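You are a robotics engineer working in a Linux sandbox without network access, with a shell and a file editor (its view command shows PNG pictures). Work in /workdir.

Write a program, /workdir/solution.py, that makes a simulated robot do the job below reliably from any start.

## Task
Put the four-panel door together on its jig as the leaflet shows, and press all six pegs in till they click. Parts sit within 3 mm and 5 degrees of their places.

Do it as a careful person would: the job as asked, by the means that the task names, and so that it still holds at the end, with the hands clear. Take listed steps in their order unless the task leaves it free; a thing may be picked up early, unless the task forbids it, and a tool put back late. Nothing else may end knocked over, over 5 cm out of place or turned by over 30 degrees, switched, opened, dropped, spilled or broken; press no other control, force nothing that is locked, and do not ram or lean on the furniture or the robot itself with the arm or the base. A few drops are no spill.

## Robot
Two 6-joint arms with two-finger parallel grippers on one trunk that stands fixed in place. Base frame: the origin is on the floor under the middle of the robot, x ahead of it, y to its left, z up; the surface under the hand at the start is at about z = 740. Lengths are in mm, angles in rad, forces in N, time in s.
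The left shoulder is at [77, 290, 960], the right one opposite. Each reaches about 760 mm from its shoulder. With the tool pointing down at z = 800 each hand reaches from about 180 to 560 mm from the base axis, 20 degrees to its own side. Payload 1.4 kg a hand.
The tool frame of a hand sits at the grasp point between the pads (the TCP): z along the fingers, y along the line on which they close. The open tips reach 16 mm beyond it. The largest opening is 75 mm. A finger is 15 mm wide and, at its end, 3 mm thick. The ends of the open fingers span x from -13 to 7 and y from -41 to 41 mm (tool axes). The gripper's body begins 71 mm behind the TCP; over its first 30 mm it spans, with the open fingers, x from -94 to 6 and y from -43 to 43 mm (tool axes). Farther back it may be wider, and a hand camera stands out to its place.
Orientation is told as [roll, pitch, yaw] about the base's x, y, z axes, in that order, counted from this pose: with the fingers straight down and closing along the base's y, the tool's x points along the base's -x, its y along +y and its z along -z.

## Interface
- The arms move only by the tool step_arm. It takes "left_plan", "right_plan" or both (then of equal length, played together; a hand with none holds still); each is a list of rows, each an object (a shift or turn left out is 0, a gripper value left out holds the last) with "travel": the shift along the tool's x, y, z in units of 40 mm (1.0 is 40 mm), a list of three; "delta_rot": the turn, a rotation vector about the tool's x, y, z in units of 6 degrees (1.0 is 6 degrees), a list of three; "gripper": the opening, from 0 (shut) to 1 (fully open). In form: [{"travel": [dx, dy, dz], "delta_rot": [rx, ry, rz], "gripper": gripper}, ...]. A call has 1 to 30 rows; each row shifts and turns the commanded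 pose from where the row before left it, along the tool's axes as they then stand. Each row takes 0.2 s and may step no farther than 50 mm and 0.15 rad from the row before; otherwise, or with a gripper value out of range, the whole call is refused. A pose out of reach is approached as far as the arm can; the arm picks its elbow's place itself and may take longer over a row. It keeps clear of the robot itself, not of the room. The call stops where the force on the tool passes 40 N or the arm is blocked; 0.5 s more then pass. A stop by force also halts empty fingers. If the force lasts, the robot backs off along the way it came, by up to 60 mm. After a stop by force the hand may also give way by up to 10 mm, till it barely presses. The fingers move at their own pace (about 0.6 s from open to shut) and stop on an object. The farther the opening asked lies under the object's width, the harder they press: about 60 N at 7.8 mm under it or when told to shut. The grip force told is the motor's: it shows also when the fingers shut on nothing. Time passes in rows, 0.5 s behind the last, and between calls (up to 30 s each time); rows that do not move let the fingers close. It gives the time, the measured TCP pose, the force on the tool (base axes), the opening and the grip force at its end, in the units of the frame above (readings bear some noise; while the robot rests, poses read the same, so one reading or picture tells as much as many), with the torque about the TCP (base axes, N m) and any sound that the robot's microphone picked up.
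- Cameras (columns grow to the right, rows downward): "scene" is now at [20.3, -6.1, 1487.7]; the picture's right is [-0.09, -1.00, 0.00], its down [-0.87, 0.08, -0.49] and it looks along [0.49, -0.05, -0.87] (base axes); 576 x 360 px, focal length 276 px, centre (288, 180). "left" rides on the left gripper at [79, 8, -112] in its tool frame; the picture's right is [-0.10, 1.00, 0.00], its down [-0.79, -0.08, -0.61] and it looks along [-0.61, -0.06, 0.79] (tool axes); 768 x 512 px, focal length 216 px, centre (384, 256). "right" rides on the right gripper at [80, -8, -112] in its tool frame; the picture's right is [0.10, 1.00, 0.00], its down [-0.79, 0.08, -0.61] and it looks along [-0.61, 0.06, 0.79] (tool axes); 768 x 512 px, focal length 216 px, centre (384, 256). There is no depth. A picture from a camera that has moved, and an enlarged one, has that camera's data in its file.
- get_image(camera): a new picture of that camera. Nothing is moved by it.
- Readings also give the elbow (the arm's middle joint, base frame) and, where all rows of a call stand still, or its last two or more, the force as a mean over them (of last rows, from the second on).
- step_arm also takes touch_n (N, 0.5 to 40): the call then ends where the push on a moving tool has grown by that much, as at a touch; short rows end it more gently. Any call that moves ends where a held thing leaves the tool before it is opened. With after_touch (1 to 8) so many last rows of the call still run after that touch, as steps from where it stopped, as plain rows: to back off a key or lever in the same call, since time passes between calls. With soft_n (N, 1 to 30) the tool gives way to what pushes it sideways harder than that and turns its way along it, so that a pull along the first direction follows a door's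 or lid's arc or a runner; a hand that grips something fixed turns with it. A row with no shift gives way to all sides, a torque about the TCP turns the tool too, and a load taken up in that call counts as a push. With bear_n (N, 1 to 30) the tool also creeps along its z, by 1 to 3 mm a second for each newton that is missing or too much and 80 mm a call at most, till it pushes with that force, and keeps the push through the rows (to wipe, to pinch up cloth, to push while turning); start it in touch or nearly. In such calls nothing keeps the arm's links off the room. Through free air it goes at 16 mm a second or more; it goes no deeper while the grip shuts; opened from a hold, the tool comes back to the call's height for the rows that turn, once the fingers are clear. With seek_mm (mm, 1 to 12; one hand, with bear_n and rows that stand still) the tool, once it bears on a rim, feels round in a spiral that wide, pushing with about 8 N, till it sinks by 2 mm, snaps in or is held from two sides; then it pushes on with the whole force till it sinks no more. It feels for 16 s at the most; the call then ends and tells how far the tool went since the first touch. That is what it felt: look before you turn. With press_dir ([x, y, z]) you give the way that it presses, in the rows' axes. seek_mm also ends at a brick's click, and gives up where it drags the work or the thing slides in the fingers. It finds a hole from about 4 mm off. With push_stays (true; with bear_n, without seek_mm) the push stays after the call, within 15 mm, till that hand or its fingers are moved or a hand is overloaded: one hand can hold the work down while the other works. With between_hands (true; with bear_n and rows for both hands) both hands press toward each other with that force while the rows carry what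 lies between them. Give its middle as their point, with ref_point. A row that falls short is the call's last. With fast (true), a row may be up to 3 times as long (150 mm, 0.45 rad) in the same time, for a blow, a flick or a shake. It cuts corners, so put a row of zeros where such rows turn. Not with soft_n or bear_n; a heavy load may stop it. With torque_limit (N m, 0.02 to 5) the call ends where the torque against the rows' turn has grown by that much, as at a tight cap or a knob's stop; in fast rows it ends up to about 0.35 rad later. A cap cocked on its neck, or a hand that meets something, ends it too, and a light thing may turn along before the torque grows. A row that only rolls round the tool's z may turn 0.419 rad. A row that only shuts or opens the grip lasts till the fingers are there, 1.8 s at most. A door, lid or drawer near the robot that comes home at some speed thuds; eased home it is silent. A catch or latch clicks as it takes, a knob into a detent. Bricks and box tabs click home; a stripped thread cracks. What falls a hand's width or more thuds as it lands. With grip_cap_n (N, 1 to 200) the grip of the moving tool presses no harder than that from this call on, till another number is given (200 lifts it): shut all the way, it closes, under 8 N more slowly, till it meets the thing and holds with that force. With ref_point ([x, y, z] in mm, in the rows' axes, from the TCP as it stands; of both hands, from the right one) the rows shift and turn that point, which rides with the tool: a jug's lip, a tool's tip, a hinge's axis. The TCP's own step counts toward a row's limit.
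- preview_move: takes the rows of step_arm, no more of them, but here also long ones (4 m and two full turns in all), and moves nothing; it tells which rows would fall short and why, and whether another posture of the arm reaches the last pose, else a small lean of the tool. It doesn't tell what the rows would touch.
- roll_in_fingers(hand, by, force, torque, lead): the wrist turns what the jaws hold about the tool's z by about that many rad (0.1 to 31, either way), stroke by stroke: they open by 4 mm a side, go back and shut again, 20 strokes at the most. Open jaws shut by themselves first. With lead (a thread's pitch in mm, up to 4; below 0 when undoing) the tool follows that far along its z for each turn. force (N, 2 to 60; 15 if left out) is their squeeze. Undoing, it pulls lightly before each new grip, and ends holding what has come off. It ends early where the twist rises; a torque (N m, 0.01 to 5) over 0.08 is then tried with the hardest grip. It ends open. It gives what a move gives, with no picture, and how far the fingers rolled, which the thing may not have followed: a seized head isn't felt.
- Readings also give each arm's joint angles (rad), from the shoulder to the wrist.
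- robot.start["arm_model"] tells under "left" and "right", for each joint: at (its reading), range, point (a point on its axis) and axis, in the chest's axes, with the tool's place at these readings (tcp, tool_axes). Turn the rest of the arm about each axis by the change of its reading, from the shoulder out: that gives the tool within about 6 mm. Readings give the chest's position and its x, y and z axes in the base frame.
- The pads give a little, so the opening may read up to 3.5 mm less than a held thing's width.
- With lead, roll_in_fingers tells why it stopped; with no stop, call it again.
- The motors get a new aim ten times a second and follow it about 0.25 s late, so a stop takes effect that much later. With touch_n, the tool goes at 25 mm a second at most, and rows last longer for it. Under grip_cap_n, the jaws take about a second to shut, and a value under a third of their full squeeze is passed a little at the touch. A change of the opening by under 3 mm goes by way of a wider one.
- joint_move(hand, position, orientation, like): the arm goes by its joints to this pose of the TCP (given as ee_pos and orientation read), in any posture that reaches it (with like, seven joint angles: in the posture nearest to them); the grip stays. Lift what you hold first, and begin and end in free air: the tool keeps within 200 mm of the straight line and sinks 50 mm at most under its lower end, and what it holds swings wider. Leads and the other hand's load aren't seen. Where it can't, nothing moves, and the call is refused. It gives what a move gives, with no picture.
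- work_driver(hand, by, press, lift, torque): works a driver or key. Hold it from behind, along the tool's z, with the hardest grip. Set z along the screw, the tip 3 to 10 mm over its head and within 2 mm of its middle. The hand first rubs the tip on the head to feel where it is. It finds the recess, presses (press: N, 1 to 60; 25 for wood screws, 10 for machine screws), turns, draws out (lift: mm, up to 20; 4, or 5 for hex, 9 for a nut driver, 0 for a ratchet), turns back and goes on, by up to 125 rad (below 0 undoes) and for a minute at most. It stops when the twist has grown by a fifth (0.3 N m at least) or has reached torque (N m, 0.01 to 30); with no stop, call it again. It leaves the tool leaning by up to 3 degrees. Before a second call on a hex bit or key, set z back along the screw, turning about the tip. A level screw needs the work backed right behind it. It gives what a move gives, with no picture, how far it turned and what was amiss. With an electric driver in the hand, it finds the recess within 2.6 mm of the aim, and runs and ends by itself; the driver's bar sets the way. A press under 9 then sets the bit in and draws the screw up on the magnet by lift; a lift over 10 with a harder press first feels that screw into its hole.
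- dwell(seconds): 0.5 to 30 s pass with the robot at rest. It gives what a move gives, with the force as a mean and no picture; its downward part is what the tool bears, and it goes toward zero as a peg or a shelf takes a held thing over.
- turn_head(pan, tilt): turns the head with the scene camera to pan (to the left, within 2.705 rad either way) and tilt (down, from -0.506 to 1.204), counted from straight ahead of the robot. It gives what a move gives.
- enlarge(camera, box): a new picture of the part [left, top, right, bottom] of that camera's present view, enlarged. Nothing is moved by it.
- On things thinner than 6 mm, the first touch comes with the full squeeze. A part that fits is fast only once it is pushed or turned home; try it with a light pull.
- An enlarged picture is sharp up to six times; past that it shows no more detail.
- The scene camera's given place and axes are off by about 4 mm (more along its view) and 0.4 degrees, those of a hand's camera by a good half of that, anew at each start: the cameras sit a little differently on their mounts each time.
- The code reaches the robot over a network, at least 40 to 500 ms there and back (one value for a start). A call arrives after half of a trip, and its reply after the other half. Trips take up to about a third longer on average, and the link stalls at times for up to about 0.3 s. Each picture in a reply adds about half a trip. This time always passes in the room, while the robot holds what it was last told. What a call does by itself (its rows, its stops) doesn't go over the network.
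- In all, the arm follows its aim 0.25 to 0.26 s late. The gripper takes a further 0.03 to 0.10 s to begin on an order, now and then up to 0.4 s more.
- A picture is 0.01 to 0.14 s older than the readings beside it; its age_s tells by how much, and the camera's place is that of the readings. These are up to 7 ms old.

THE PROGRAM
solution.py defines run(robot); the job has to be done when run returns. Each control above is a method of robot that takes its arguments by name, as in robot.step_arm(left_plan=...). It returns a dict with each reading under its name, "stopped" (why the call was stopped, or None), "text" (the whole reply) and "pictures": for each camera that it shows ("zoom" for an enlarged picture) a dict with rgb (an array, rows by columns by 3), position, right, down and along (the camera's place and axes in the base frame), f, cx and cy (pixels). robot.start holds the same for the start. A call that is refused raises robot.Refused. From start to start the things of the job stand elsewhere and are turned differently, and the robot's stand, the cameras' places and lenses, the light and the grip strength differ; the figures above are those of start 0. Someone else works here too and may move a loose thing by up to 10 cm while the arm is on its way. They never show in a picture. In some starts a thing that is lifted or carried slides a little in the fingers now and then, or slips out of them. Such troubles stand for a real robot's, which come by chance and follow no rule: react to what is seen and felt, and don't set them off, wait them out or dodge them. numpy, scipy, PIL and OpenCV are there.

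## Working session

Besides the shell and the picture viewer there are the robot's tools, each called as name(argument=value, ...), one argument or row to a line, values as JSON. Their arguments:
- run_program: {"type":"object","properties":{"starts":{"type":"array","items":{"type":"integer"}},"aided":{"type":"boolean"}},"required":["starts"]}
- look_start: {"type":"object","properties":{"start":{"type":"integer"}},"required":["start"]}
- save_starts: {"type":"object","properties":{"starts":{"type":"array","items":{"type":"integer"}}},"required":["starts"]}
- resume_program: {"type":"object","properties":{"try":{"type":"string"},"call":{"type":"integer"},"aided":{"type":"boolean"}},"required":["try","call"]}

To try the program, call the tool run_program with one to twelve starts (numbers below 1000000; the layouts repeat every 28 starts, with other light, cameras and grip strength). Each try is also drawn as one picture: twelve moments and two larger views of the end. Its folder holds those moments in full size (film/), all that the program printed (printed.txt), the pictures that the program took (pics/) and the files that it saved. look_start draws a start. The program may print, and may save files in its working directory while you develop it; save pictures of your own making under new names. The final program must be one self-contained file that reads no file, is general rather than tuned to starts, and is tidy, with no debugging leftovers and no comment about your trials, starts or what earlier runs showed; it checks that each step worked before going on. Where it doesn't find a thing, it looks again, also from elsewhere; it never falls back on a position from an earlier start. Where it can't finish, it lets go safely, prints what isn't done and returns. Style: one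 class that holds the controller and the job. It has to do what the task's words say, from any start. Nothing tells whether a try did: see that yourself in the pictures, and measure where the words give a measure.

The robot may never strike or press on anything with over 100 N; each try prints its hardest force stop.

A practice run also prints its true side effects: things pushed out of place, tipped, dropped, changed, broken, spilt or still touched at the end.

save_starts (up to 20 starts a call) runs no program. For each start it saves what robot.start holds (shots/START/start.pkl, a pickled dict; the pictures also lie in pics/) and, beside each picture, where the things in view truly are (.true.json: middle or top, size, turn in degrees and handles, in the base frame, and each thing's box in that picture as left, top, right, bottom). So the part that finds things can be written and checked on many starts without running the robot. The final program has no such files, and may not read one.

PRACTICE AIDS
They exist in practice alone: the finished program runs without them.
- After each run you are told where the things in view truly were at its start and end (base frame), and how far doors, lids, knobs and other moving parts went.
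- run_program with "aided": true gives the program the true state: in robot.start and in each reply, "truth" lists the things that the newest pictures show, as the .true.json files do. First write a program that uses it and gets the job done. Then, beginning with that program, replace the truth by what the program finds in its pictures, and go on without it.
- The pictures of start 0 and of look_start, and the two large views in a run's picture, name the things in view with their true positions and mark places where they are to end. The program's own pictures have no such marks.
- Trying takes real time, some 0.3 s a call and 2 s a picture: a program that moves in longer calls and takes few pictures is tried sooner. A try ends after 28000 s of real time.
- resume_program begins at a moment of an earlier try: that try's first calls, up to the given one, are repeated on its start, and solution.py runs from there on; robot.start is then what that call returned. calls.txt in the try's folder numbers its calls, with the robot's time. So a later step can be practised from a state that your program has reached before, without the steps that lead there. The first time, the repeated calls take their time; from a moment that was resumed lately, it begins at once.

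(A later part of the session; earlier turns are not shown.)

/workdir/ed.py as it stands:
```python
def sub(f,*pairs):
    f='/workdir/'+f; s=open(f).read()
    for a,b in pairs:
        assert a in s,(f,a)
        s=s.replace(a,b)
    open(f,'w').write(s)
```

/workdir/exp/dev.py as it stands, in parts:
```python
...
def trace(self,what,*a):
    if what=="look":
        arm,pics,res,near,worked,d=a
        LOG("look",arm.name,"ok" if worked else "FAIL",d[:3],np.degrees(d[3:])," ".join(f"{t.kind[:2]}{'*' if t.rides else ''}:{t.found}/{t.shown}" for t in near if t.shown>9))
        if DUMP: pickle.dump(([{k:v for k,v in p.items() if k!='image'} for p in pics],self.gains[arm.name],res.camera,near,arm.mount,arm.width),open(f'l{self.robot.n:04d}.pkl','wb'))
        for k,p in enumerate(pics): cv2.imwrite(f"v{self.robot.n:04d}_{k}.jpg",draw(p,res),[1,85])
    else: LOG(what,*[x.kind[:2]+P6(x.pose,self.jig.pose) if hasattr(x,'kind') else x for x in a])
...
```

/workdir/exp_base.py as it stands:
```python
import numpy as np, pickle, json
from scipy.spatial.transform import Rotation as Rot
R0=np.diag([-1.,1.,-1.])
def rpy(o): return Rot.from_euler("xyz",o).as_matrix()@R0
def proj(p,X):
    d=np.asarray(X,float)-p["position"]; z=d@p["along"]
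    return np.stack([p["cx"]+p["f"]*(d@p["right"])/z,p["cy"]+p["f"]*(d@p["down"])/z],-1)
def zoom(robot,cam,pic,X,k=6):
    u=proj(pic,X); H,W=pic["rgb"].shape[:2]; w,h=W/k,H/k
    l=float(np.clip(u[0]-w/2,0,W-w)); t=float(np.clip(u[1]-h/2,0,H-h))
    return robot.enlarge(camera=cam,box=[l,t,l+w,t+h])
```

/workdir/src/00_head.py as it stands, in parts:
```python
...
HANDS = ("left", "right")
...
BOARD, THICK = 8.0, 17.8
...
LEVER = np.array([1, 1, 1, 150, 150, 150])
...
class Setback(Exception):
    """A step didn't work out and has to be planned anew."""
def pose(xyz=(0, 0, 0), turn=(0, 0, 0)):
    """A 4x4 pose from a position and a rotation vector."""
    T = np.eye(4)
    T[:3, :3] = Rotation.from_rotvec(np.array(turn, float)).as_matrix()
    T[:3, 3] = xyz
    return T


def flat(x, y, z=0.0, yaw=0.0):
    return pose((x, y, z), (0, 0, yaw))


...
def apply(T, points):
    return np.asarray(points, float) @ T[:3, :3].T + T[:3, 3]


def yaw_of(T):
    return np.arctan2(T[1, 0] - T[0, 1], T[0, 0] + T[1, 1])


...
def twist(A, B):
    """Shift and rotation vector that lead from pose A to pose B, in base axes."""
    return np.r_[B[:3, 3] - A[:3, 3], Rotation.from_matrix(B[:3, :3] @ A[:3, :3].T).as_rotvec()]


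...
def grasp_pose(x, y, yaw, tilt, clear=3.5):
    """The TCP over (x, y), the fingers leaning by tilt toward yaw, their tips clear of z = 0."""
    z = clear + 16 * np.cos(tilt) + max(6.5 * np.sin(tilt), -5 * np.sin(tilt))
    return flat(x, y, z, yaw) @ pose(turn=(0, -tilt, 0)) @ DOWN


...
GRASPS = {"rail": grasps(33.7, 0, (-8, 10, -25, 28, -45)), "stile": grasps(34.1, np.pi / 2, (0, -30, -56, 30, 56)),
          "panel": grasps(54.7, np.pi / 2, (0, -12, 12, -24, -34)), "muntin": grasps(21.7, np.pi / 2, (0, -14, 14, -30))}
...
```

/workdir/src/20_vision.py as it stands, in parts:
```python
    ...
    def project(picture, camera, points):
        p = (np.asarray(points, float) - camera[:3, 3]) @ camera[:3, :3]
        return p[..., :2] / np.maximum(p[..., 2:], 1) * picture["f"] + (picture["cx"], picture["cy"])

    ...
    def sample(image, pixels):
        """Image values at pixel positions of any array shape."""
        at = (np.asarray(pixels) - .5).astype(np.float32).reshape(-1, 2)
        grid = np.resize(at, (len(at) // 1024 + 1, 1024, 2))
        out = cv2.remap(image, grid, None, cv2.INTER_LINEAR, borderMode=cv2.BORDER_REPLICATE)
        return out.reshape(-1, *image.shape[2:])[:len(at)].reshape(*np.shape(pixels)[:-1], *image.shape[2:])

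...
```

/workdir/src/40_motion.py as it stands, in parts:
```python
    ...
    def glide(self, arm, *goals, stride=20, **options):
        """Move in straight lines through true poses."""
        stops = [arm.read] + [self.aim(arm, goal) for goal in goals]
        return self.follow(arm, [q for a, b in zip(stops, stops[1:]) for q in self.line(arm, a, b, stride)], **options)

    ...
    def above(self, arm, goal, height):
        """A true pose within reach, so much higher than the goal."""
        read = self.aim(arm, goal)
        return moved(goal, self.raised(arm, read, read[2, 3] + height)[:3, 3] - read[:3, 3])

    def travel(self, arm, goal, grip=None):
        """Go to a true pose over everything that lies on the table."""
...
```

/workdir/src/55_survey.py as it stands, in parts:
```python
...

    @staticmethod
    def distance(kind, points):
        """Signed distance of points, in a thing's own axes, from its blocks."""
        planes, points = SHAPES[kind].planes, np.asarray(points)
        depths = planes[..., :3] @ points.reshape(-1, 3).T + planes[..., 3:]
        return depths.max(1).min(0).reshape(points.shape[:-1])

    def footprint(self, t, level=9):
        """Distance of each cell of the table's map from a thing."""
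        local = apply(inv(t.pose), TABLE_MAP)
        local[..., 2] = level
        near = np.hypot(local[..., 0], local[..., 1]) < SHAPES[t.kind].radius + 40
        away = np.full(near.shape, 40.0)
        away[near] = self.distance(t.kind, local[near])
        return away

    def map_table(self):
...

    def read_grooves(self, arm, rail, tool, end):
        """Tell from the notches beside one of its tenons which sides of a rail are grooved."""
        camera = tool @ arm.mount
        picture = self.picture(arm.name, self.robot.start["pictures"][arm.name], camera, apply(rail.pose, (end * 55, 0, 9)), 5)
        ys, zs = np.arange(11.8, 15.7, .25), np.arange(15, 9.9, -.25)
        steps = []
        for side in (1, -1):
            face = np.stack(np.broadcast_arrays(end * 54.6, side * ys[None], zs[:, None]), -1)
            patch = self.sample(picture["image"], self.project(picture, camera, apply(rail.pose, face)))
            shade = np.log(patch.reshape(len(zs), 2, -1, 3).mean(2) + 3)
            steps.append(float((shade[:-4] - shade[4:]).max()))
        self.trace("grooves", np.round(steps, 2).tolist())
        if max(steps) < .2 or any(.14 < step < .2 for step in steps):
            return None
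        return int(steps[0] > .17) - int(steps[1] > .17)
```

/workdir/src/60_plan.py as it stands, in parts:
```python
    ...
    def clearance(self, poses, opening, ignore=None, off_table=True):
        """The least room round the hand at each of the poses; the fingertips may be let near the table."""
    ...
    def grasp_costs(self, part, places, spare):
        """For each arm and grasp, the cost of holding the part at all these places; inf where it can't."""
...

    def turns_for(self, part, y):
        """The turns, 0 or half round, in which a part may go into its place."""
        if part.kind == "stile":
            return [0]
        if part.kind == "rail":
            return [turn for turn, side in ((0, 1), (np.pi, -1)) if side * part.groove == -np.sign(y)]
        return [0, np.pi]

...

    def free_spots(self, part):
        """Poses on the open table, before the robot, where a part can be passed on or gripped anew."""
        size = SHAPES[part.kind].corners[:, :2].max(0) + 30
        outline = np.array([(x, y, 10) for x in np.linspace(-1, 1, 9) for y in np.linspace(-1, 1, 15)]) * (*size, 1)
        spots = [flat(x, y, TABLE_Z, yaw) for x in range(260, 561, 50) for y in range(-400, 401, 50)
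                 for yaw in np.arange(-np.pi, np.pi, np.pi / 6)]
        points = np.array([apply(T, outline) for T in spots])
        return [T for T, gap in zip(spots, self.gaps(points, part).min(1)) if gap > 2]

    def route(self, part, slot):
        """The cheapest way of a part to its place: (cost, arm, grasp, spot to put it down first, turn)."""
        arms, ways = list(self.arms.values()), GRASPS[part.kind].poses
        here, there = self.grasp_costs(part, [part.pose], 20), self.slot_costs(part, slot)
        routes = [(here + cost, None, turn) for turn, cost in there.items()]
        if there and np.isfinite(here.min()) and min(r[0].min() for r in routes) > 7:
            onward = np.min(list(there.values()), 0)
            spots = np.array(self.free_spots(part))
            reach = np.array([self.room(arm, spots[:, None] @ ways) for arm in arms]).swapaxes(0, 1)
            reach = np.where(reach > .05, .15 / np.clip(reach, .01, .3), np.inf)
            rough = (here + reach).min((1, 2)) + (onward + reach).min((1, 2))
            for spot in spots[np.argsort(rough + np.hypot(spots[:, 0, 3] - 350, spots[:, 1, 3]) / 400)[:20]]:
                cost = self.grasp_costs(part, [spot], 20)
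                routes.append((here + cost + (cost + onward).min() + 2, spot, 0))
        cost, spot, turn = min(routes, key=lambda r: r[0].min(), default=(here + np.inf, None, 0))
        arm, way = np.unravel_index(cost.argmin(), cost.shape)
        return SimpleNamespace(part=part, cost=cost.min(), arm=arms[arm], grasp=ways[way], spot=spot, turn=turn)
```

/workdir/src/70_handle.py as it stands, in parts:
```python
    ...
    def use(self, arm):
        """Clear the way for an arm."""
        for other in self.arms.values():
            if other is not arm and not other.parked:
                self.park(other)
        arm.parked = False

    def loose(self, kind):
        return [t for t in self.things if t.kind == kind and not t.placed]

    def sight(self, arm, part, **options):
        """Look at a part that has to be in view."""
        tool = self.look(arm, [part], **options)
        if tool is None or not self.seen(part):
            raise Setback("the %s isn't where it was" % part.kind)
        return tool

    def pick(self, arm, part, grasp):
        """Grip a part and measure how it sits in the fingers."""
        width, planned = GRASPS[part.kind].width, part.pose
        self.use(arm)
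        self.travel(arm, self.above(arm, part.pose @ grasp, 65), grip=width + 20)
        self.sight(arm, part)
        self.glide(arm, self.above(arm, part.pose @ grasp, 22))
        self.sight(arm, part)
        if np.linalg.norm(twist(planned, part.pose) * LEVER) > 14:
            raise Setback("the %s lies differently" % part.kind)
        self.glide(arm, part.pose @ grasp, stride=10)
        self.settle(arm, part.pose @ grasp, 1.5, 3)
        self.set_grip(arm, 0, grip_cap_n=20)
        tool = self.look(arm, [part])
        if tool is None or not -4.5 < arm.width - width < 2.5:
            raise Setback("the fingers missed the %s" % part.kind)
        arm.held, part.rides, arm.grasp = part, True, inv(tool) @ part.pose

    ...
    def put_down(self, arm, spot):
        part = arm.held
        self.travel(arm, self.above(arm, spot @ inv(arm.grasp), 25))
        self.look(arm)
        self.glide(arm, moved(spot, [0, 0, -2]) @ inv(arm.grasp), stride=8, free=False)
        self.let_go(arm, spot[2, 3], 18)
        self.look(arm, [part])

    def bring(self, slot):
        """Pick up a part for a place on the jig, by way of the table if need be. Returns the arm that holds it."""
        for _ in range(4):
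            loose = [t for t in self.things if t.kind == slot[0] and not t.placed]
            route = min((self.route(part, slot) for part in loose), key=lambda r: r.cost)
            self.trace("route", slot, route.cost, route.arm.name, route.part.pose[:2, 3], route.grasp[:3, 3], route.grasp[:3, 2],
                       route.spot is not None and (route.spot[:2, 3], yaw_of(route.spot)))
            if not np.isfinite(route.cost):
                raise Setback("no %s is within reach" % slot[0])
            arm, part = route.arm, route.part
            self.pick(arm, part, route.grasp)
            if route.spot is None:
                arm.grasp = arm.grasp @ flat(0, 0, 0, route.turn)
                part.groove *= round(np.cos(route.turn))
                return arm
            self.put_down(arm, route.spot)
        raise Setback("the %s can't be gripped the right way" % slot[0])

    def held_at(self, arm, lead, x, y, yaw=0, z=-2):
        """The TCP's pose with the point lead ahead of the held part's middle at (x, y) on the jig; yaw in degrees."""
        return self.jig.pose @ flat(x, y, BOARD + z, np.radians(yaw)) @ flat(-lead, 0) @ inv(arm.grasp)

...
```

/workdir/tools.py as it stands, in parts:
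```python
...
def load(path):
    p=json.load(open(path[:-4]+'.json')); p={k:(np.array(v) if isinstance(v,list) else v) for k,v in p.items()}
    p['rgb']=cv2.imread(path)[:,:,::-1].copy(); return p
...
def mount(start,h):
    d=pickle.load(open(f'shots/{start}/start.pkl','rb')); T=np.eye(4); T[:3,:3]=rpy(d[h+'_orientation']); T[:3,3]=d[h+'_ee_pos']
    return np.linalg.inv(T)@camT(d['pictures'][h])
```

```bash
cd /workdir && cat t21.py t20.py vt.py tools.py; ls start0/pics runs | head -80
```

```text
from vt import *
rows=[]
for f in sorted(glob.glob('runs/030_start*/ends.pkl')):
    for p,g,cam,T,s,gr in pickle.load(open(f,'rb')):
        prep(p,g); ys,zs=np.arange(12.2,16.1,.25),np.arange(15.5,2,-.25)
        for side in(1,-1):
            face=np.stack(np.broadcast_arrays(-s*54.6,side*ys[None],zs[:,None]),-1)
            sh=np.log(V.sample(p['image'],V.project(p,cam,apply(T,face))).reshape(len(zs),2,-1,3).mean(2)+3)
            d=sh[:-3]-sh[3:]
            bend=abs(2*d[4:-4]-d[:-8]-d[8:])
            rows.append((gr==0 or side==1,d[:18].max(),bend[:14].max(),bend.max(),bend.max((1,2)).mean(),np.sqrt((bend**2).mean())))
r=np.array(rows,float)
for k in range(1,6): print(k,'neg max',r[r[:,0]==0,k].max().round(3),'pos min',np.sort(r[r[:,0]==1,k])[:3].round(3))
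import sys; sys.path.insert(0,'.')
import vt
from tools import *
import types,time,glob
src=open('src/00_head.py').read()+"\n\n"+"".join(open(f).read() for f in sorted(glob.glob('src/[1-8]*.py')))
exec(src)
np.set_printoptions(precision=1,suppress=True,linewidth=200)
ims=[]
for f in sorted(glob.glob('runs/030_start*/survey.pkl')):
    pics,gains,true=pickle.load(open(f,'rb')); c=DoorAssembly.__new__(DoorAssembly); c.arms={}; c.things=[]
    it=iter(pics); c.picture=lambda *a,**k: vt.prep(next(it),gains['scene']); tr=[]
    c.trace=lambda *a: tr.append(a[2:])
    mt=c.map_table; keep=[]; c.map_table=lambda:(keep.append(mt()),keep[0])[1]
    t0=time.time(); c.survey(); J=c.jig.pose
    print(f[14:16],'%.1fs'%(time.time()-t0),'jig',(inv(true[0].pose)@J)[:2,3],round(np.degrees(yaw_of(J)),2),len(c.things),'scores',min(t[0] for t in tr),'edges',round(min(t[1]/max(t[2],1) for t in tr),2),len(tr))
    out=[]
    for t in c.things[1:]:
        if t.kind=='peg': continue
        T=true[0].pose@inv(J)@t.pose; o=min((u for u in true if u.kind==t.kind),key=lambda u:np.linalg.norm(u.pose[:2,3]-T[:2,3]))
        d=np.degrees(wrap(yaw_of(T)-yaw_of(o.pose))); d=d if t.kind=='stile' else (d+90)%180-90
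        out.append('%s%.0f,%.0f,%.0f'%(t.kind[0],*(T[:2,3]-o.pose[:2,3]),d))
    print('    ',' '.join(out))
    im=np.clip(keep[0].image[::-1,::-1,::-1],0,255).astype(np.uint8).copy(); m=(c.clutter[::-1,::-1]<0); im[m]=im[m]//2+np.array([100,0,100],np.uint8); ims.append(im)
montage(ims,2,'tmp/m.png',1)
ok=[]
for f in sorted(glob.glob('runs/030_start*/ends.pkl')):
    for p,g,cam,T,s,gr in pickle.load(open(f,'rb')):
        c.picture=lambda *a,**k: vt.prep(p,g); c.robot=SimpleNamespace(start={'pictures':{'x':0}}); c.trace=lambda *a: tr.append(a[1])
        r=c.read_grooves(SimpleNamespace(name='x',mount=np.eye(4)),thing('rail',T),cam,-s); ok.append((r==gr,tr[-1]))
print(ok)
# offline vision harness
from tools import *
import importlib, types, time
def make(frags=('20_vision','30_kin'),head=None):
    src=(head or open('src/00_head.py').read())+"\nclass V:\n"+"".join(open(f'src/{f}.py').read() for f in frags)
    m=types.ModuleType('m'); exec(compile(src,'vsrc','exec'),m.__dict__); return m
m=make(); V=m.V(); globals().update({k:v for k,v in m.__dict__.items() if not k.startswith('__') and k!='V'})
def thing(kind,T,doubt=None,rides=False): return SimpleNamespace(kind=kind,pose=T,doubt=None if doubt is None else (np.diag(np.array(doubt,float)) if np.ndim(doubt)==1 else doubt),rides=rides)
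LOOSE=[1,1,0,0,0,.02]
def truth(start):
    T={}
    for c in ('scene','left','right'):
        for t in json.load(open(f'shots/{start%28}/pics/000_{c}.true.json'))['things']: T[(t['name'],tuple(t['centre']))]=t
    return list(T.values())
def world(start,JX=60):
    tr=truth(start); out=[]
    pg=min([t for t in tr if 'peg' in t['name']],key=lambda t:t['centre'][0])['centre']
    jx,jy=pg[0]+91+JX,pg[1]+194
    out.append(thing('jig',flat(jx,jy,740)))
    out.append(thing('rack',flat(pg[0]+90,pg[1],740),LOOSE))
    for k in range(6): out.append(thing('peg',flat(pg[0]+36*k,pg[1],744),[1,1,0,0,0,0]))
    for t in tr:
        kind={'end rail':'rail','lock rail':'rail','short muntin':'muntin','raised panel':'panel','loose door stile':'stile'}.get(t['name'])
        if kind:
            yaw=np.radians(t['yaw'])+(-np.pi/2 if kind=='rail' else np.pi/2)
            o=thing(kind,flat(*t['centre'][:2],740,yaw),LOOSE); o.name=t['name']; out.append(o)
    return out
def gripper(T,w):
    return [thing('finger',T@pose((0,w/2,0)),rides=True),thing('finger',T@np.diag([1,-1,1,1.])@pose((0,w/2,0)),rides=True),thing('palm',T.copy(),rides=True)]
def prep(p,gain=None):
    p['image']=p['rgb'].astype(np.float32)*(V.colour_cast(p['rgb']) if gain is None else gain); return p
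def draw(p,res,s=2):
    im=cv2.resize(p['rgb'][:,:,::-1],None,fx=s,fy=s,interpolation=cv2.INTER_CUBIC)
    for e in res.edges:
        if e.picture is p:
            for u,tr,er in zip(e.pixel,e.trust,e.error):
                c=(0,255,0) if tr>.2 and abs(er)<2.5*e.noise else (0,0,255) if tr>.2 else (255,128,0)
                cv2.circle(im,(int(u[0]*s*16-8),int(u[1]*s*16-8)),16,c,-1,cv2.LINE_AA,4)
    return im
def mkarm(h,start=0):
    am=pickle.load(open(f'shots/{start%28}/start.pkl','rb'))['arm_model'][h]
    return SimpleNamespace(side=-1 if h=='left' else 1,base=np.array([60,300 if h=='left' else -300,960.]),limits=np.delete(np.array(am['range']),2,0),at=np.delete(am['at'],2),tcp=am['tcp'])
import numpy as np, cv2, json, glob, os
def montage(paths, cols, out, scale=1.0, labels=None):
    ims=[cv2.imread(p) if isinstance(p,str) else p for p in paths]
    ims=[cv2.resize(i,None,fx=scale,fy=scale,interpolation=cv2.INTER_AREA if scale<1 else cv2.INTER_CUBIC) for i in ims]
    h=max(i.shape[0] for i in ims); w=max(i.shape[1] for i in ims)
    rows=(len(ims)+cols-1)//cols
    M=np.zeros((rows*h,cols*w,3),np.uint8)
    for k,i in enumerate(ims):
        r,c=divmod(k,cols); M[r*h:r*h+i.shape[0],c*w:c*w+i.shape[1]]=i
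        if labels: cv2.putText(M,str(labels[k]),(c*w+4,r*h+16),0,0.55,(0,255,255),2)
    cv2.imwrite(out,M)
def load(path):
    p=json.load(open(path[:-4]+'.json')); p={k:(np.array(v) if isinstance(v,list) else v) for k,v in p.items()}
    p['rgb']=cv2.imread(path)[:,:,::-1].copy(); return p
def proj(p,X):
    d=np.asarray(X,float)-p["position"]; z=d@p["along"]
    return np.stack([p["cx"]+p["f"]*(d@p["right"])/z,p["cy"]+p["f"]*(d@p["down"])/z],-1)
def back(p,u,z):
    u=np.asarray(u,float)
    d=p['along']+((u[...,0:1]-p['cx'])*p['right']+(u[...,1:2]-p['cy'])*p['down'])/p['f']
    return p['position']+d*((z-p['position'][2])/d[...,2:3])
def ortho(p,z,x0,x1,y0,y1,s=4,grid=10,gain=1.5):
    ys=np.arange(y1,y0,-1/s); xs=np.arange(x1,x0,-1/s)
    X,Y=np.meshgrid(xs,ys,indexing='ij'); u=proj(p,np.stack([X,Y,np.full_like(X,z)],-1)).astype(np.float32)-0.5
    im=cv2.remap(p['rgb'][:,:,::-1].copy(),u[...,0],u[...,1],cv2.INTER_CUBIC)
    im=np.clip(im*gain,0,255).astype(np.uint8)
    for x in range(int(np.ceil(x0/grid))*grid,int(x1),grid):
        r=int(round((x1-x)*s)); cv2.putText(im,str(x),(0,r),0,.35,(0,255,255),1)
        for y in range(int(np.ceil(y0/grid))*grid,int(y1),grid):
            c=int(round((y1-y)*s)); cv2.circle(im,(c,r),1,(255,255,0),-1)
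    for y in range(int(np.ceil(y0/grid))*grid,int(y1),grid*2):
        c=int(round((y1-y)*s)); cv2.putText(im,str(y),(c-8,10),0,.35,(0,255,255),1)
    return im
import pickle
from exp_base import rpy
def camT(p):
    T=np.eye(4); T[:3,:3]=np.stack([p['right'],p['down'],p['along']],1); T[:3,3]=p['position']; return T
def mount(start,h):
    d=pickle.load(open(f'shots/{start}/start.pkl','rb')); T=np.eye(4); T[:3,:3]=rpy(d[h+'_orientation']); T[:3,3]=d[h+'_ee_pos']
    return np.linalg.inv(T)@camT(d['pictures'][h])
runs:
003_start0
004_start0
005_start0
006_start0
007_start0
008_start0
008_start3
008_start6
008_start9
009_start0
009_start1
010_start0
011_start0
012_start0
013_start0
014_start0
014_start1
015_start0
015_start1
016_start0
016_start1
017_start0
018_start0
019_start0
019_start5
020_start12
020_start6
021_start12
022_start12
022_start16
022_start22
023_start22
024_start22
025_start22
026_start22
027_start22
028_start22
029_start22
030_start28
030_start33
030_start35
030_start39
030_start42
030_start47
030_start49
030_start55

start0/pics:
000_left.json
000_left.png
000_right.json
000_right.png
000_scene.json
000_scene.png
```

View /workdir/shots/11/pics/000_scene.png

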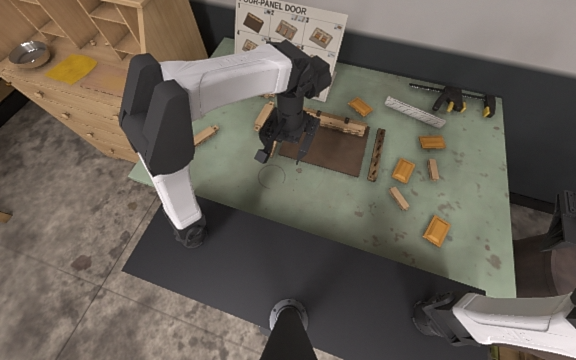

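```bash
cd /workdir && python3 - <<'EOF'
from ed import sub
s=open('src/55_survey.py').read()
i=s.index("    def read_grooves(")
s=s[:i]+'''    def read_grooves(self, arm, rail, tool, end):
        """Tell from the notches beside one of its tenons which sides of a rail are grooved; None if unclear."""
        camera = tool @ arm.mount
        picture = self.picture(arm.name, self.robot.start["pictures"][arm.name], camera, apply(rail.pose, (end * 55, 0, 9)), 5)
        ys, zs = np.arange(12.2, 16.1, .25), np.arange(15.5, 2, -.25)
        notches = []
        for side in (1, -1):
            face = np.stack(np.broadcast_arrays(end * 54.6, side * ys[None], zs[:, None]), -1)
            patch = self.sample(picture["image"], self.project(picture, camera, apply(rail.pose, face)))
            shade = np.log(patch.reshape(len(zs), 2, -1, 3).mean(2) + 3)
            steps = shade[:-3] - shade[3:]
            notches.append(float(abs(2 * steps[4:-4] - steps[:-8] - steps[8:]).max()))
        self.trace("grooves", np.round(notches, 2).tolist())
        if max(notches) < .5 or any(.3 < notch < .5 for notch in notches):
            return None
        return int(notches[0] > .4) - int(notches[1] > .4)

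    def inspect(self, rail):
        """Look at a rail's ends from close by till it is clear which of its sides are grooved."""
        views = [(end, offset, tilt) for end in (1, -1) for offset in (45, 20, 70) for tilt in np.arange(0, .75, .1)]
        poses = np.array([grasp_pose(end * offset, 0, np.pi * (end > 0), tilt, 26) for end, offset, tilt in views])
        beyond = np.array([abs(apply(T, self.arms["left"].mount[:3, 3])[0]) for T in poses])
        room = np.array([self.room(arm, rail.pose @ poses) for arm in self.arms.values()])
        cost = abs(beyond - 150) / 20 + .15 / np.clip(room, .01, .3) + [(2 * (tilt - .3)) ** 2 for _, _, tilt in views]
        cost[(room < .05) | (self.clearance(rail.pose @ poses, 54, rail) < 6)] = np.inf
        for _ in range(4):
            side, k = np.unravel_index(cost.argmin(), cost.shape)
            if not np.isfinite(cost[side, k]):
                break
            arm = self.arms[HANDS[side]]
            tool = self.approach(arm, rail, poses[k], 54, (45, 0))
            rail.groove = self.read_grooves(arm, rail, tool, views[k][0])
            if rail.groove is not None:
                return
            cost[side] += [3 * (end == views[k][0]) for end, _, _ in views]
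            cost[side, k] = np.inf
        raise Setback("a rail's grooves can't be made out")
'''
open('src/55_survey.py','w').write(s)
sub('src/70_handle.py',('''    def pick(self, arm, part, grasp):
        """Grip a part and measure how it sits in the fingers."""
        width, planned = GRASPS[part.kind].width, part.pose
        self.use(arm)
        self.travel(arm, self.above(arm, part.pose @ grasp, 65), grip=width + 20)
        self.sight(arm, part)
        self.glide(arm, self.above(arm, part.pose @ grasp, 22))
        self.sight(arm, part)
        if np.linalg.norm(twist(planned, part.pose) * LEVER) > 14:
            raise Setback("the %s lies differently" % part.kind)
''','''    def approach(self, arm, part, place, opening, heights):
        """Come down toward a TCP pose given in a part's axes, looking at the part from each height."""
        planned = part.pose
        self.use(arm)
        self.travel(arm, self.above(arm, part.pose @ place, heights[0]), grip=opening)
        self.sight(arm, part)
        self.glide(arm, self.above(arm, part.pose @ place, heights[1]))
        tool = self.sight(arm, part)
        if np.linalg.norm(twist(planned, part.pose) * LEVER) > 14:
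            raise Replan()
        return tool

    def pick(self, arm, part, grasp):
        """Grip a part and measure how it sits in the fingers."""
        width = GRASPS[part.kind].width
        self.approach(arm, part, grasp, width + 20, (65, 22))
'''.replace('raise Replan()','raise Setback("the %s lies differently" % part.kind)')))
s=open('src/70_handle.py').read()
i=s.index("    def bring("); j=s.index("    def held_at(")
s=s[:i]+'''    def bring(self, slots):
        """Pick up a part for one of these places, by way of the table if need be. Returns the arm and the place."""
        kind = slots[0][0]
        for _ in range(9):
            costs = [(self.grasp_costs(part, [part.pose], 20).min(), part) for part in self.loose(kind)]
            handy = [part for cost, part in sorted(costs, key=lambda pair: pair[0]) if np.isfinite(cost)]
            far = [part for cost, part in costs if not np.isfinite(cost)]
            if kind == "rail" and handy and handy[0].groove is None:
                self.inspect(handy[0])
                continue
            routes = (self.route(part, slots) for part in handy)
            route = next((route for route in routes if np.isfinite(route.cost)), None)
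            if route is None and not far:
                raise Setback("no fitting %s can be found and gripped" % kind)
            if route is None:
                self.fetch(min(far, key=lambda part: part.pose[0, 3]))
                continue
            self.trace("route", route.slot, route.cost, route.arm.name, route.part.pose[:2, 3], route.grasp[:3, 3], route.grasp[:3, 2],
                       route.spot is not None and (route.spot[:2, 3], yaw_of(route.spot)))
            arm, part = route.arm, route.part
            self.pick(arm, part, route.grasp)
            if route.spot is None:
                arm.grasp = arm.grasp @ flat(0, 0, 0, route.turn)
                part.groove = part.groove and part.groove * round(np.cos(route.turn))
                return arm, route.slot
            self.put_down(arm, route.spot)
        raise Setback("the %s can't be gripped the right way" % kind)

'''+s[j:]
open('src/70_handle.py','w').write(s)
s=open('src/60_plan.py').read()
i=s.index("    def turns_for(");j=s.index("    def free_spots(")
s=s[:i]+'''    @staticmethod
    def turns_for(part, y):
        """The turns, 0 or half round, in which a part may go into its place."""
        if part.kind == "stile":
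            return [0]
        if part.kind == "rail":
            return [turn for turn, side in ((0, 1), (np.pi, -1)) if part.groove == -side * np.sign(y)]
        return [0, np.pi]

    def slot_costs(self, part, slots):
        """The cost of each arm and grasp for sliding a part in, by its place and its turn."""
        span = {"rail": (-100, -56), "stile": (-158, -147), "panel": (-171, -112), "muntin": (-150, -92)}[part.kind]
        return {(slot, turn): self.grasp_costs(part, [self.jig.pose @ flat(x, slot[2], BOARD, turn) for x in span], 6)
                for slot in slots for turn in self.turns_for(part, slot[2])}

'''+s[j:]
open('src/60_plan.py','w').write(s)
sub('src/60_plan.py',('''def route(self, part, slot):
        """The cheapest way of a part to its place: (cost, arm, grasp, spot to put it down first, turn)."""''','''def route(self, part, slots):
        """The cheapest way of a part to one of these places, or to a spot where it is put down first."""'''),
('self.slot_costs(part, slot)','self.slot_costs(part, slots)'),
('[(here + cost, None, turn) for turn, cost in there.items()]','[(here + cost, None, slot, turn) for (slot, turn), cost in there.items()]'),
('+ 2, spot, 0))','+ 2, spot, None, 0))'),
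('cost, spot, turn = min(routes, key=lambda r: r[0].min(), default=(here + np.inf, None, 0))','cost, spot, slot, turn = min(routes, key=lambda r: r[0].min(), default=(here + np.inf, None, None, 0))'),
('spot=spot, turn=turn)','spot=spot, slot=slot, turn=turn)'))
EOF
cat runs/028_start22/log.txt | tail -60; cat runs/024_start22/log.txt | tail -50
```

```text
[399] look right ok [ 0.1 -0.9 -0.4] [-0.2  0.1 -0.1] ji:446/547 ra:93/93 pe:21/31 pe:47/61 pe:93/94 pe:84/90 pe:39/39 ra:73/88 ra:21/21 mu:27/42 pa:12/19 pa:0/28 mu:23/24 pa:17/19 pa:2/10 st:9/43
[405] look right ok [-0.1  0.3  0.1] [-0.  -0.1 -0. ] ji:281/355 ra:48/48 pe:41/49 pe:37/48 pe:40/47 pe:8/10 pe:34/39 ra:48/62 ra:18/18 mu:22/43 pa:42/45 pa:1/28 mu:22/23 pa:30/45 st:5/41
[405] peg grasp [-0.6  0.5 -1.5] 6.8
[409] look right ok [ 1.7 -1.5  1.1] [ 0.   0.1 -0.3] ji:463/496 ra:40/40 pe:39/39 pe:40/50 pe*:59/60 pe:41/41 ra:61/61 ra:24/34 ra:34/42 mu:24/25 pa:3/29 mu:32/32 pa:19/20 pa:16/27 st:18/26
[409] peg grasp [-0.6  0.1 -1.7] 6.8
[412] look right ok [-0.3 -0.3 -0.4] [0.1 0.1 0.1] ji:501/554 ra:52/52 pe:39/39 pe:44/49 pe*:59/60 pe:78/78 ra:76/81 ra:22/32 ra:33/36 mu:23/24 pa:0/27 pa:1/27 mu:44/44 pa:19/21 pa:23/28 st:7/16
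[416] look right ok [0.1 1.1 0.3] [-0.  -0.1  0.2] ji:266/289 ra:42/42 pe:39/39 pe:38/49 pe:37/39 ra:52/53 ra:23/33 ra:33/34 mu:23/23 pa:0/18 pa:2/27 mu:25/26 pa:20/23 pa:25/29 st:12/14
[416] peg at 0 0 [ -0.2   0.  -12.8] [ 0.8 -0.4  2.3]
[417] SOUND heard: snap snap
[417] pressed 8 [-1.7 -0.1 10.4]
[422] look right ok [-0.1  1.2 -0.2] [-0.   0.   0.2] ji:426/460 ra:39/39 pe:39/39 pe:39/49 pe:81/82 pe:39/39 ra:69/73 ra:23/26 ra:34/45 mu:23/24 pa:1/27 mu:34/36 pa:19/21 pa:18/29 st:14/22
[422] peg left 1 [  0.1  -0.1 -14.5]
[422] ===== ('peg', -120.7, 112.0)
[422] peg route right [ 514.6 -193.6  744. ] [ 0.4  0.  -0.9] 0.22982670973723346 0.830522255237333
[424] look right ok [-0.3  0.1  0.7] [ 0.  -0.1 -0. ] ji:319/387 ra:61/61 pe:41/49 pe:47/47 pe:46/47 pe:39/39 pe:34/39 ra:55/55 ra:23/23 mu:31/43 pa:42/45 pa:1/25 mu:24/24 pa:16/18 pa:15/23 st:124/139
[427] look right ok [ 0.1 -0.1 -0.1] [-0.1 -0.  -0.2] ji:378/487 ra:109/109 pe:53/65 pe:92/94 pe:87/90 pe:74/78 pe:37/39 ra:87/92 ra:21/22 mu:26/42 pa:64/66 pa:14/22 mu:29/30 pa:43/44 pa:18/26 st:94/112
[432] look right ok [ 0.2 -0.4  0.1] [-0.  -0.1 -0.1] ji:237/310 ra:48/48 pe:41/47 pe:45/47 pe:12/13 pe:39/39 pe:34/37 ra:53/53 ra:21/21 mu:21/42 pa:42/43 pa:15/23 mu:21/23 pa:31/43 pa:20/46 st:83/96
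[432] peg grasp [ 0.4  0.1 -1. ] 6.5
[436] look right ok [-0.3  0.2 -1.2] [ 0.  -0.2  0. ] ji:342/384 pe:45/58 pe*:60/62 pe:32/41 ra:37/46 ra:47/67 mu:40/43 pa:18/19 mu:15/15 pa:28/60 pa:3/17 st:113/140
[436] peg grasp [ 0.3  0.  -1.4] 6.4
[439] look right ok [-0.2  0.1 -0.3] [-0.1 -0.1 -0.1] ji:327/390 pe:69/78 pe*:59/62 pe:38/41 ra:48/48 ra:29/64 mu:47/50 pa:18/18 pa:15/15 mu:13/14 pa:39/46 pa:29/48 st:111/155
[443] look right ok [ 0.7 -0.3  0.1] [-0. -0.  0.] ji:202/241 pe:36/39 pe*:10/10 pe:39/39 ra:44/44 ra:25/27 mu:30/32 pa:16/16 pa:10/10 mu:11/11 pa:31/33 pa:29/33 st:76/85
[443] peg at 0 0 [ -0.3  -1.3 -12.7] [-0.9 -0.1  2.1]
[444] SOUND heard: snap snap
[444] pressed 8 [-0.9 -1.1  7.1]
[449] look right ok [ 1.1 -0.7 -0.5] [ 0.  -0.1 -0.2] ji:319/368 pe:55/58 pe:72/74 pe:39/41 ra:49/49 ra:17/53 mu:37/39 pa:19/19 pa:18/18 mu:14/14 pa:31/32 st:112/141
[449] peg left 1 [  0.1  -0.1 -16.1]
[449] ===== ('peg', -120.7, 0)
[449] peg route right [ 478.  -194.1  744. ] [ 0.2  0.  -1. ] 0.2479896706332361 0.6729239422763691
[451] look right ok [-0.2  0.3  0.3] [-0.1 -0.1 -0.1] ji:230/290 ra:47/48 pe:47/47 pe:47/47 pe:39/39 ra:51/51 ra:22/23 mu:29/43 pa:16/17 pa:0/20 mu:25/26 pa:14/17 pa:0/21 st:156/173
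[454] look right ok [-0.  -0.1  0. ] [-0. -0. -0.] ji:212/298 ra:86/86 pe:93/94 pe:90/94 pe:32/39 ra:88/94 ra:21/22 mu:32/43 pa:72/87 pa:11/20 mu:44/44 pa:42/43 pa:2/23 st:160/198
[459] look right ok [0.4 0.  0.2] [ 0.  -0.1 -0. ] ji:185/235 ra:39/39 pe:42/47 pe:14/14 pe:37/39 ra:47/47 ra:21/21 mu:29/43 pa:42/44 pa:14/22 mu:23/24 pa:39/43 pa:7/23 st:142/168
[459] peg grasp [ 1.5  0.2 -0.7] 6.4
[463] look right ok [ 0.5  0.5 -0.5] [-0.2 -0.3 -0.4] ji:310/330 ra:71/71 pe:21/21 pe*:57/58 pe:74/74 pe:41/41 pe:66/69 ra:32/33 ra:42/44 ra:23/23 mu:20/20 pa:31/35 pa:11/19 mu:42/43 pa:17/18 pa:34/46 st:203/232
[463] peg grasp [ 1.6 -0.1 -1.2] 6.4
[466] look right ok [-0.2  0.2  0. ] [-0.1 -0.   0.1] ji:330/346 ra:60/60 pe:14/14 pe*:54/58 pe:74/74 pe:36/41 pe:67/78 ra:32/33 ra:26/28 ra:18/18 mu:14/14 pa:47/47 mu:45/46 pa:16/20 pa:11/20 st:227/255
[470] look right ok [ 0.5 -0.9  0.4] [ 0.1  0.  -0. ] ji:260/269 ra:52/52 pe:37/37 pe:38/41 pe:32/39 ra:32/32 pa:35/35 mu:28/28 st:129/145
[470] peg at 0 0 [ -0.5  -1.7 -12.6] [-2.8 -2.2  2.9]
[471] SOUND heard: snap snap
[471] pressed 8 [-1.1 -0.9  7.5]
[476] look right ok [ 1.  -0.1  0.3] [-0.1 -0.1 -0.3] ji:276/296 ra:67/67 pe:25/26 pe:74/74 pe:64/64 pe:39/41 pe:53/54 ra:32/33 ra:15/18 mu:18/18 pa:33/35 pa:41/58 mu:43/44 pa:17/17 pa:6/12 st:201/223
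[476] peg left 1 [  0.1  -0.2 -16.8]
[476] ===== ('peg', -120.7, -112.0)
[476] peg route right [ 441.8 -194.1  744. ] [ 0.2  0.  -1. ] 0.2705791318307133 0.46322243895839815
[478] look right ok [-0.9  0.3  0.6] [ 0.1 -0.   0.1] ji:279/346 ra:53/54 pe:47/47 pe:37/37 pe:33/39 ra:31/31 ra:22/22 mu:30/43 pa:27/28 pa:16/19 mu:25/26 pa:42/45 pa:0/20 st:146/165
[481] look right ok [ 0.1 -0.5 -0.4] [ 0. -0.  0.] ji:250/369 ra:104/105 pe:91/94 pe:34/37 pe:14/14 ra:50/50 ra:21/21 mu:29/42 pa:19/24 pa:16/20 mu:40/42 pa:42/43 pa:25/44 st:178/208
[485] look right ok [ 0.7 -0.3  0.1] [ 0. -0.  0.] ji:167/218 ra:47/48 pe:10/12 pe:30/35 ra:27/27 ra:20/20 mu:28/42 pa:25/26 pa:43/46 mu:22/24 pa:42/43 pa:25/46 st:141/164
[485] peg grasp [ 0.5 -0.2 -0.1] 6.2
[489] look right ok [-0.5 -0.4 -0.8] [-0.1  0.  -0.2] ji:160/171 ra:84/84 pe:22/22 pe*:52/56 pe:51/52 pe:36/37 pe:52/54 ra:71/72 ra:23/24 ra:33/34 mu:24/24 pa:1/10 pa:26/26 pa:4/23 st:205/226
[489] peg grasp [ 0.4 -0.  -0.7] 6.2
[492] look right ok [-0.4 -0.1 -0.6] [-0.1 -0.  -0. ] ji:208/234 ra:95/95 pe*:52/56 pe:74/74 pe:37/37 pe:53/58 ra:66/66 ra:20/20 ra:33/33 mu:22/22 pa:3/38 pa:16/16 pa:58/67 st:222/243
[496] look right ok [ 0.6 -0.   0.1] [ 0.  -0.1  0.1] ji:118/135 ra:89/89 pe:33/37 pe:37/37 ra:34/34 ra:10/10 ra:20/21 mu:15/15 pa:2/19 pa:29/47 st:135/143
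[496] peg at 0 0 [ -0.7  -1.4 -13.1] [-0.7 -0.8  0.8]
[497] pressed 8 [ 1.1  1.  10.6]
[498] pressed 12 [ 0.2  1.5 12.9]
[499] pressed 16 [ 2.2  0.  17.2]
[500] pressed 20 [ 0.8  0.3 21.9]
[501] pressed 24 [-0.1  0.5 25.2]
[506] look right ok [ 0.4 -0.4 -0.1] [ 0.  -0.2 -0.1] ji:170/184 ra:88/88 pe:77/78 pe:47/48 pe:37/37 ra:88/88 ra:20/20 ra:30/30 mu:12/12 pa:14/14 pa:13/34 mu:20/20 pa:28/46 st:202/215
[506] peg left 0 [  0.3  -0.4 -16.5]
[261] route ('stile', -127.7, 0) 8.666666666666666 left [476.3 204.2] [ 0.   0.  20.7] [ 0.   0.3 -1. ] (array([310., 150.]), np.float64(2.617993877991493))
[264] look left ok [-0.5 -0.   0.1] [-0.1  0.2  0.1] ji:327/367 ra:58/65 ra:93/100 mu:25/27 pa:33/42 pa:10/14 mu:29/42 pa:26/26 pa:26/49 st:134/134
[266] look left ok [-0.  -0.1 -0.3] [ 0.  -0.2  0.1] ji:245/289 ra:17/27 ra:86/94 mu:23/23 pa:37/43 mu:23/25 pa:28/42 pa:26/49 st:135/135
[270] look left ok [0.1 0.6 1.2] [ 0.  -0.1  0.2] ji:247/294 ra:12/19 ra:90/95 mu:23/23 pa:35/38 mu:18/18 pa:40/43 pa:48/69 st:93/95
[273] look left ok [ 0.5 -0.2 -1.2] [-0.1 -0.1  0.1] ji:26/94 ra:49/58 ra:47/68 pa:45/74 mu:3/41 pa:49/77 st*:80/94
[277] look left ok [-0.1  0.2 -0.9] [ 0.  -0.2  0. ] ji:37/107 ra:49/59 ra:48/72 mu:10/10 pa:46/55 mu:5/41 pa:25/52 st:121/135
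[277] route ('stile', -127.7, 0) 4.333333333333333 left [308.6 151.5] [ 0.  30.  20.7] [-0.  -0.3 -1. ] False
[280] look left ok [ 1.6  0.9 -0.6] [0.  0.2 0.1] ji:263/288 ra:58/67 ra:72/82 mu:31/33 pa:14/14 pa:24/32 mu:11/12 pa:38/39 pa:39/69 st:129/158
[282] look left ok [-0.2  1.  -0.6] [-0.  0. -0.] ji:225/245 ra:42/55 ra:39/80 mu:27/27 pa:39/39 pa:53/92 st:145/164
[285] look left ok [ 0.3 -0.2  0.4] [-0.1 -0.  -0.3] ji:191/211 ra:27/40 ra:65/80 mu:25/27 pa:33/34 pa:38/77 st:84/111
[287] look left ok [-0.1  0.8 -1.6] [ 0.2 -0.1 -0. ] ji:237/248 ra:23/25 ra:40/60 ra:41/71 mu:25/27 pa:44/45 mu:23/23 pa:27/29 pa:18/46 st*:86/114
[289] look left ok [ 0.5 -0.7  0.6] [-0.1 -0.2 -0.1] ji:209/232 ra:21/24 ra:27/36 ra:55/70 mu:25/26 pa:42/43 mu:23/23 pa:27/29 pa:20/45 st*:78/113
[292] look left ok [-0.1  0.4  0.1] [-0.  0.  0.] ji:218/258 ra:19/19 ra:15/19 ra:40/69 mu:25/27 pa:39/40 mu:21/21 pa:27/29 pa:17/49 st*:69/108
[292]   at -1 0 0 [3.2 0.  1. ] st(-154.1 -0.0 8.9 | -0.0 -0.0 3.9)
[294] look left ok [-0.4  0.4  0. ] [-0.   0.  -0.1] ji:220/261 ra:18/18 ra:14/16 ra:39/73 mu:25/27 pa:36/37 mu:18/18 pa:27/29 pa:14/51 st*:73/108
[294] tapped -1 [ 9.4 -0.   0.4] st(-147.8 -0.1 8.6 | 0.1 0.2 3.9)
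[296] look left ok [-0.7  0.7  0.2] [0.  0.1 0.1] ji:240/271 ra:18/18 ra:13/14 ra:38/53 mu:25/27 pa:35/36 mu:17/17 pa:27/29 pa:2/48 st*:78/104
[296]   at 0 0 0 [ 6.1 -1.   1. ] st(-143.5 -1.3 8.9 | -0.2 -0.3 3.7)
[298] look left ok [-0.4  0.8 -0.2] [0.  0.1 0.1] ji:232/271 ra:18/18 ra:13/14 ra:38/54 mu:25/27 pa:35/36 mu:17/17 pa:27/29 pa:1/42 st*:75/105
[298]   at 0 0 0.8004725706248623 [ 6.1 -1.   0.6] st(-143.5 -1.2 8.4 | -0.2 -0.3 3.7)
[300] look left ok [-0.6  0.4  0.2] [0.  0.1 0.1] ji:232/271 ra:18/18 ra:13/14 ra:38/55 mu:25/27 pa:35/36 mu:17/17 pa:27/29 pa:3/49 st*:75/106
[300]   at 0 0 1.5640867906728926 [ 6.1 -0.9  0.7] st(-143.5 -1.2 8.5 | -0.3 -0.7 3.7)
[302] look left ok [-0.5  0.   0.1] [-0.  0.  0.] ji:231/270 ra:18/18 ra:12/13 ra:40/74 mu:23/26 pa:34/36 mu:17/17 pa:26/29 pa:4/47 st*:73/108
[302]   at 0 0 2.322307917773659 [4.6 0.7 0.4] st(-145.1 0.5 8.3 | -0.3 -0.2 3.5)
[304] look left ok [-0.3  0.6  0.1] [-0.   0.   0.1] ji:236/272 ra:17/17 ra:11/12 ra:35/58 mu:24/27 pa:33/34 mu:15/15 pa:27/29 pa:0/38 st*:81/107
[304] tapped 0 [9.  0.9 0.5] st(-140.6 0.8 8.5 | -0.1 0.0 3.4)
[306] look left ok [0.  0.9 0.1] [0.  0.1 0.2] ji:238/273 ra:18/18 ra:12/13 ra:33/56 mu:24/27 pa:34/35 mu:16/16 pa:27/28 pa:0/37 st*:84/107
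[306]   at 1 0 0 [2.7 1.4 0.6] st(-141.5 0.8 8.7 | 0.0 0.3 2.9)
[308] look left ok [0.  1.  0.2] [ 0.  -0.   0.1] ji:232/271 ra:18/18 ra:12/13 ra:30/50 mu:24/26 pa:32/34 mu:16/16 pa:26/27 pa:2/36 st*:80/107
[308]   at 1 0 -1.1115814326798386 [ 5.1 -0.4  0.5] st(-139.3 -0.9 8.5 | -0.0 -0.1 2.7)
[310] look left ok [-0.9  0.5  0.1] [0.  0.1 0.1] ji:239/271 ra:19/19 ra:6/10 ra:14/15 ra:29/44 mu:24/27 pa:37/38 mu:18/18 pa:16/26 pa:0/19 st*:85/107
[310] tapped 1 [ 9.2 -1.   0.6] st(-139.5 -1.0 8.6 | -0.0 0.0 0.6)
[312] checkpoint 10 t=708
[312] push left (np.float64(-1.5707963267948966), np.float64(0.2)) 1.1666666666666665
[314] look left ok [-0.4  1.5  0.4] [-0.2  0.1  0. ] ji:206/251 ra:29/53 ra:16/28 ra:33/41 ra:12/12 mu:26/26 pa:18/25 pa:15/29 mu:25/25 pa:18/50 st:32/64
[319] look left ok [-0.5 -0.3 -0.2] [ 0.1 -0.1 -0. ] ji:301/307 ra:104/105 ra:14/32 ra:46/49 ra:33/33 mu:26/32 mu:19/20 pa:0/14 st:145/173
[319] end st(-127.8 -0.3 8.0 | 0.0 0.0 -0.0) ra(-56.0 -111.9 8.0 | 0.0 0.0 -1.0) ra(-55.8 -0.1 8.0 | 0.0 0.0 0.4) ra(-56.1 112.6 8.0 | 0.0 0.0 0.6)
[319] checkpoint 11 t=726
```

```bash
cd /workdir && ls runs/028_start22 | grep -v '^v0' | head -20; cat runs/028_start22/printed.txt | head -40; head -5 runs/028_start22/calls.txt; tail -12 runs/028_start22/calls.txt; cat shots/22/pics/000_scene.true.json | python3 -c "
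import json,sys
d=json.load(sys.stdin); print(d.keys())
for t in d['things']: print({k:v for k,v in t.items() if k!='box'})"
```

```text
calls.txt
film
film.png
joints.txt
log.txt
pics
printed.txt
solution.py
1 3.2 s step_arm
2 3.6 s enlarge
3 5.7 s step_arm
4 6.0 s enlarge
5 8.3 s step_arm
497 1020.0 s step_arm
498 1021.5 s step_arm
499 1022.9 s step_arm
500 1024.3 s step_arm
501 1025.7 s step_arm
502 1027.0 s step_arm
503 1028.6 s step_arm
504 1030.6 s step_arm
505 1031.1 s get_image
506 1031.8 s enlarge
507 1034.8 s step_arm
508 1040.7 s step_arm
dict_keys(['time_s', 'things'])
{'name': 'end rail', 'centre': [535.0, 273.0, 749.0], 'size': [34.0, 154.0, 18.0], 'yaw': 88.0, 'tilt': 0, 'foot_top_z': [740.0, 758.0]}
{'name': 'lock rail', 'centre': [502.0, 481.0, 749.0], 'size': [34.0, 154.0, 18.0], 'yaw': 62.0, 'tilt': 0, 'foot_top_z': [740.0, 758.0]}
{'name': 'end rail', 'centre': [444.0, 364.0, 749.0], 'size': [34.0, 154.0, 18.0], 'yaw': -86.0, 'tilt': 0, 'foot_top_z': [740.0, 758.0]}
{'name': 'short muntin', 'centre': [295.0, -58.0, 749.0], 'size': [89.0, 22.0, 18.0], 'yaw': -30.0, 'tilt': 0, 'foot_top_z': [740.0, 758.0]}
{'name': 'raised panel', 'centre': [326.0, -279.0, 749.0], 'size': [89.0, 55.0, 18.0], 'yaw': 10.0, 'tilt': 0, 'foot_top_z': [740.0, 758.0]}
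{'name': 'raised panel', 'centre': [581.0, -527.0, 749.0], 'size': [89.0, 55.0, 18.0], 'yaw': 102.0, 'tilt': 0, 'foot_top_z': [740.0, 758.0]}
{'name': 'short muntin', 'centre': [591.0, -282.0, 749.0], 'size': [89.0, 22.0, 18.0], 'yaw': -67.0, 'tilt': 0, 'foot_top_z': [740.0, 758.0]}
{'name': 'raised panel', 'centre': [444.0, -329.0, 749.0], 'size': [89.0, 55.0, 18.0], 'yaw': 156.0, 'tilt': 0, 'foot_top_z': [740.0, 758.0]}
{'name': 'raised panel', 'centre': [569.0, -401.0, 749.0], 'size': [89.0, 55.0, 18.0], 'yaw': -2.0, 'tilt': 0, 'foot_top_z': [740.0, 758.0]}
{'name': 'loose door stile', 'centre': [476.0, 204.0, 749.0], 'size': [258.0, 34.0, 18.0], 'yaw': -174.0, 'tilt': 0, 'foot_top_z': [740.0, 758.0]}
{'name': 'walnut peg', 'centre': [406.0, -194.0, 761.0], 'size': [8.0, 8.0, 34.0], 'yaw': -90.0, 'tilt': 0, 'foot_top_z': [744.0, 778.0]}
{'name': 'walnut peg', 'centre': [442.0, -194.0, 761.0], 'size': [8.0, 8.0, 34.0], 'yaw': -90.0, 'tilt': 0, 'foot_top_z': [744.0, 778.0]}
{'name': 'walnut peg', 'centre': [478.0, -194.0, 761.0], 'size': [8.0, 8.0, 34.0], 'yaw': -90.0, 'tilt': 0, 'foot_top_z': [744.0, 778.0]}
{'name': 'walnut peg', 'centre': [514.0, -194.0, 761.0], 'size': [8.0, 8.0, 34.0], 'yaw': -90.0, 'tilt': 0, 'foot_top_z': [744.0, 778.0]}
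{'name': 'walnut peg', 'centre': [550.0, -194.0, 761.0], 'size': [8.0, 8.0, 34.0], 'yaw': -90.0, 'tilt': 0, 'foot_top_z': [744.0, 778.0]}
{'name': 'door jig', 'centre': [497.0, 0.0, 756.0], 'size': [300.0, 229.0, 33.0], 'yaw': -90.0, 'tilt': 0, 'foot_top_z': [740.0, 773.0]}
```

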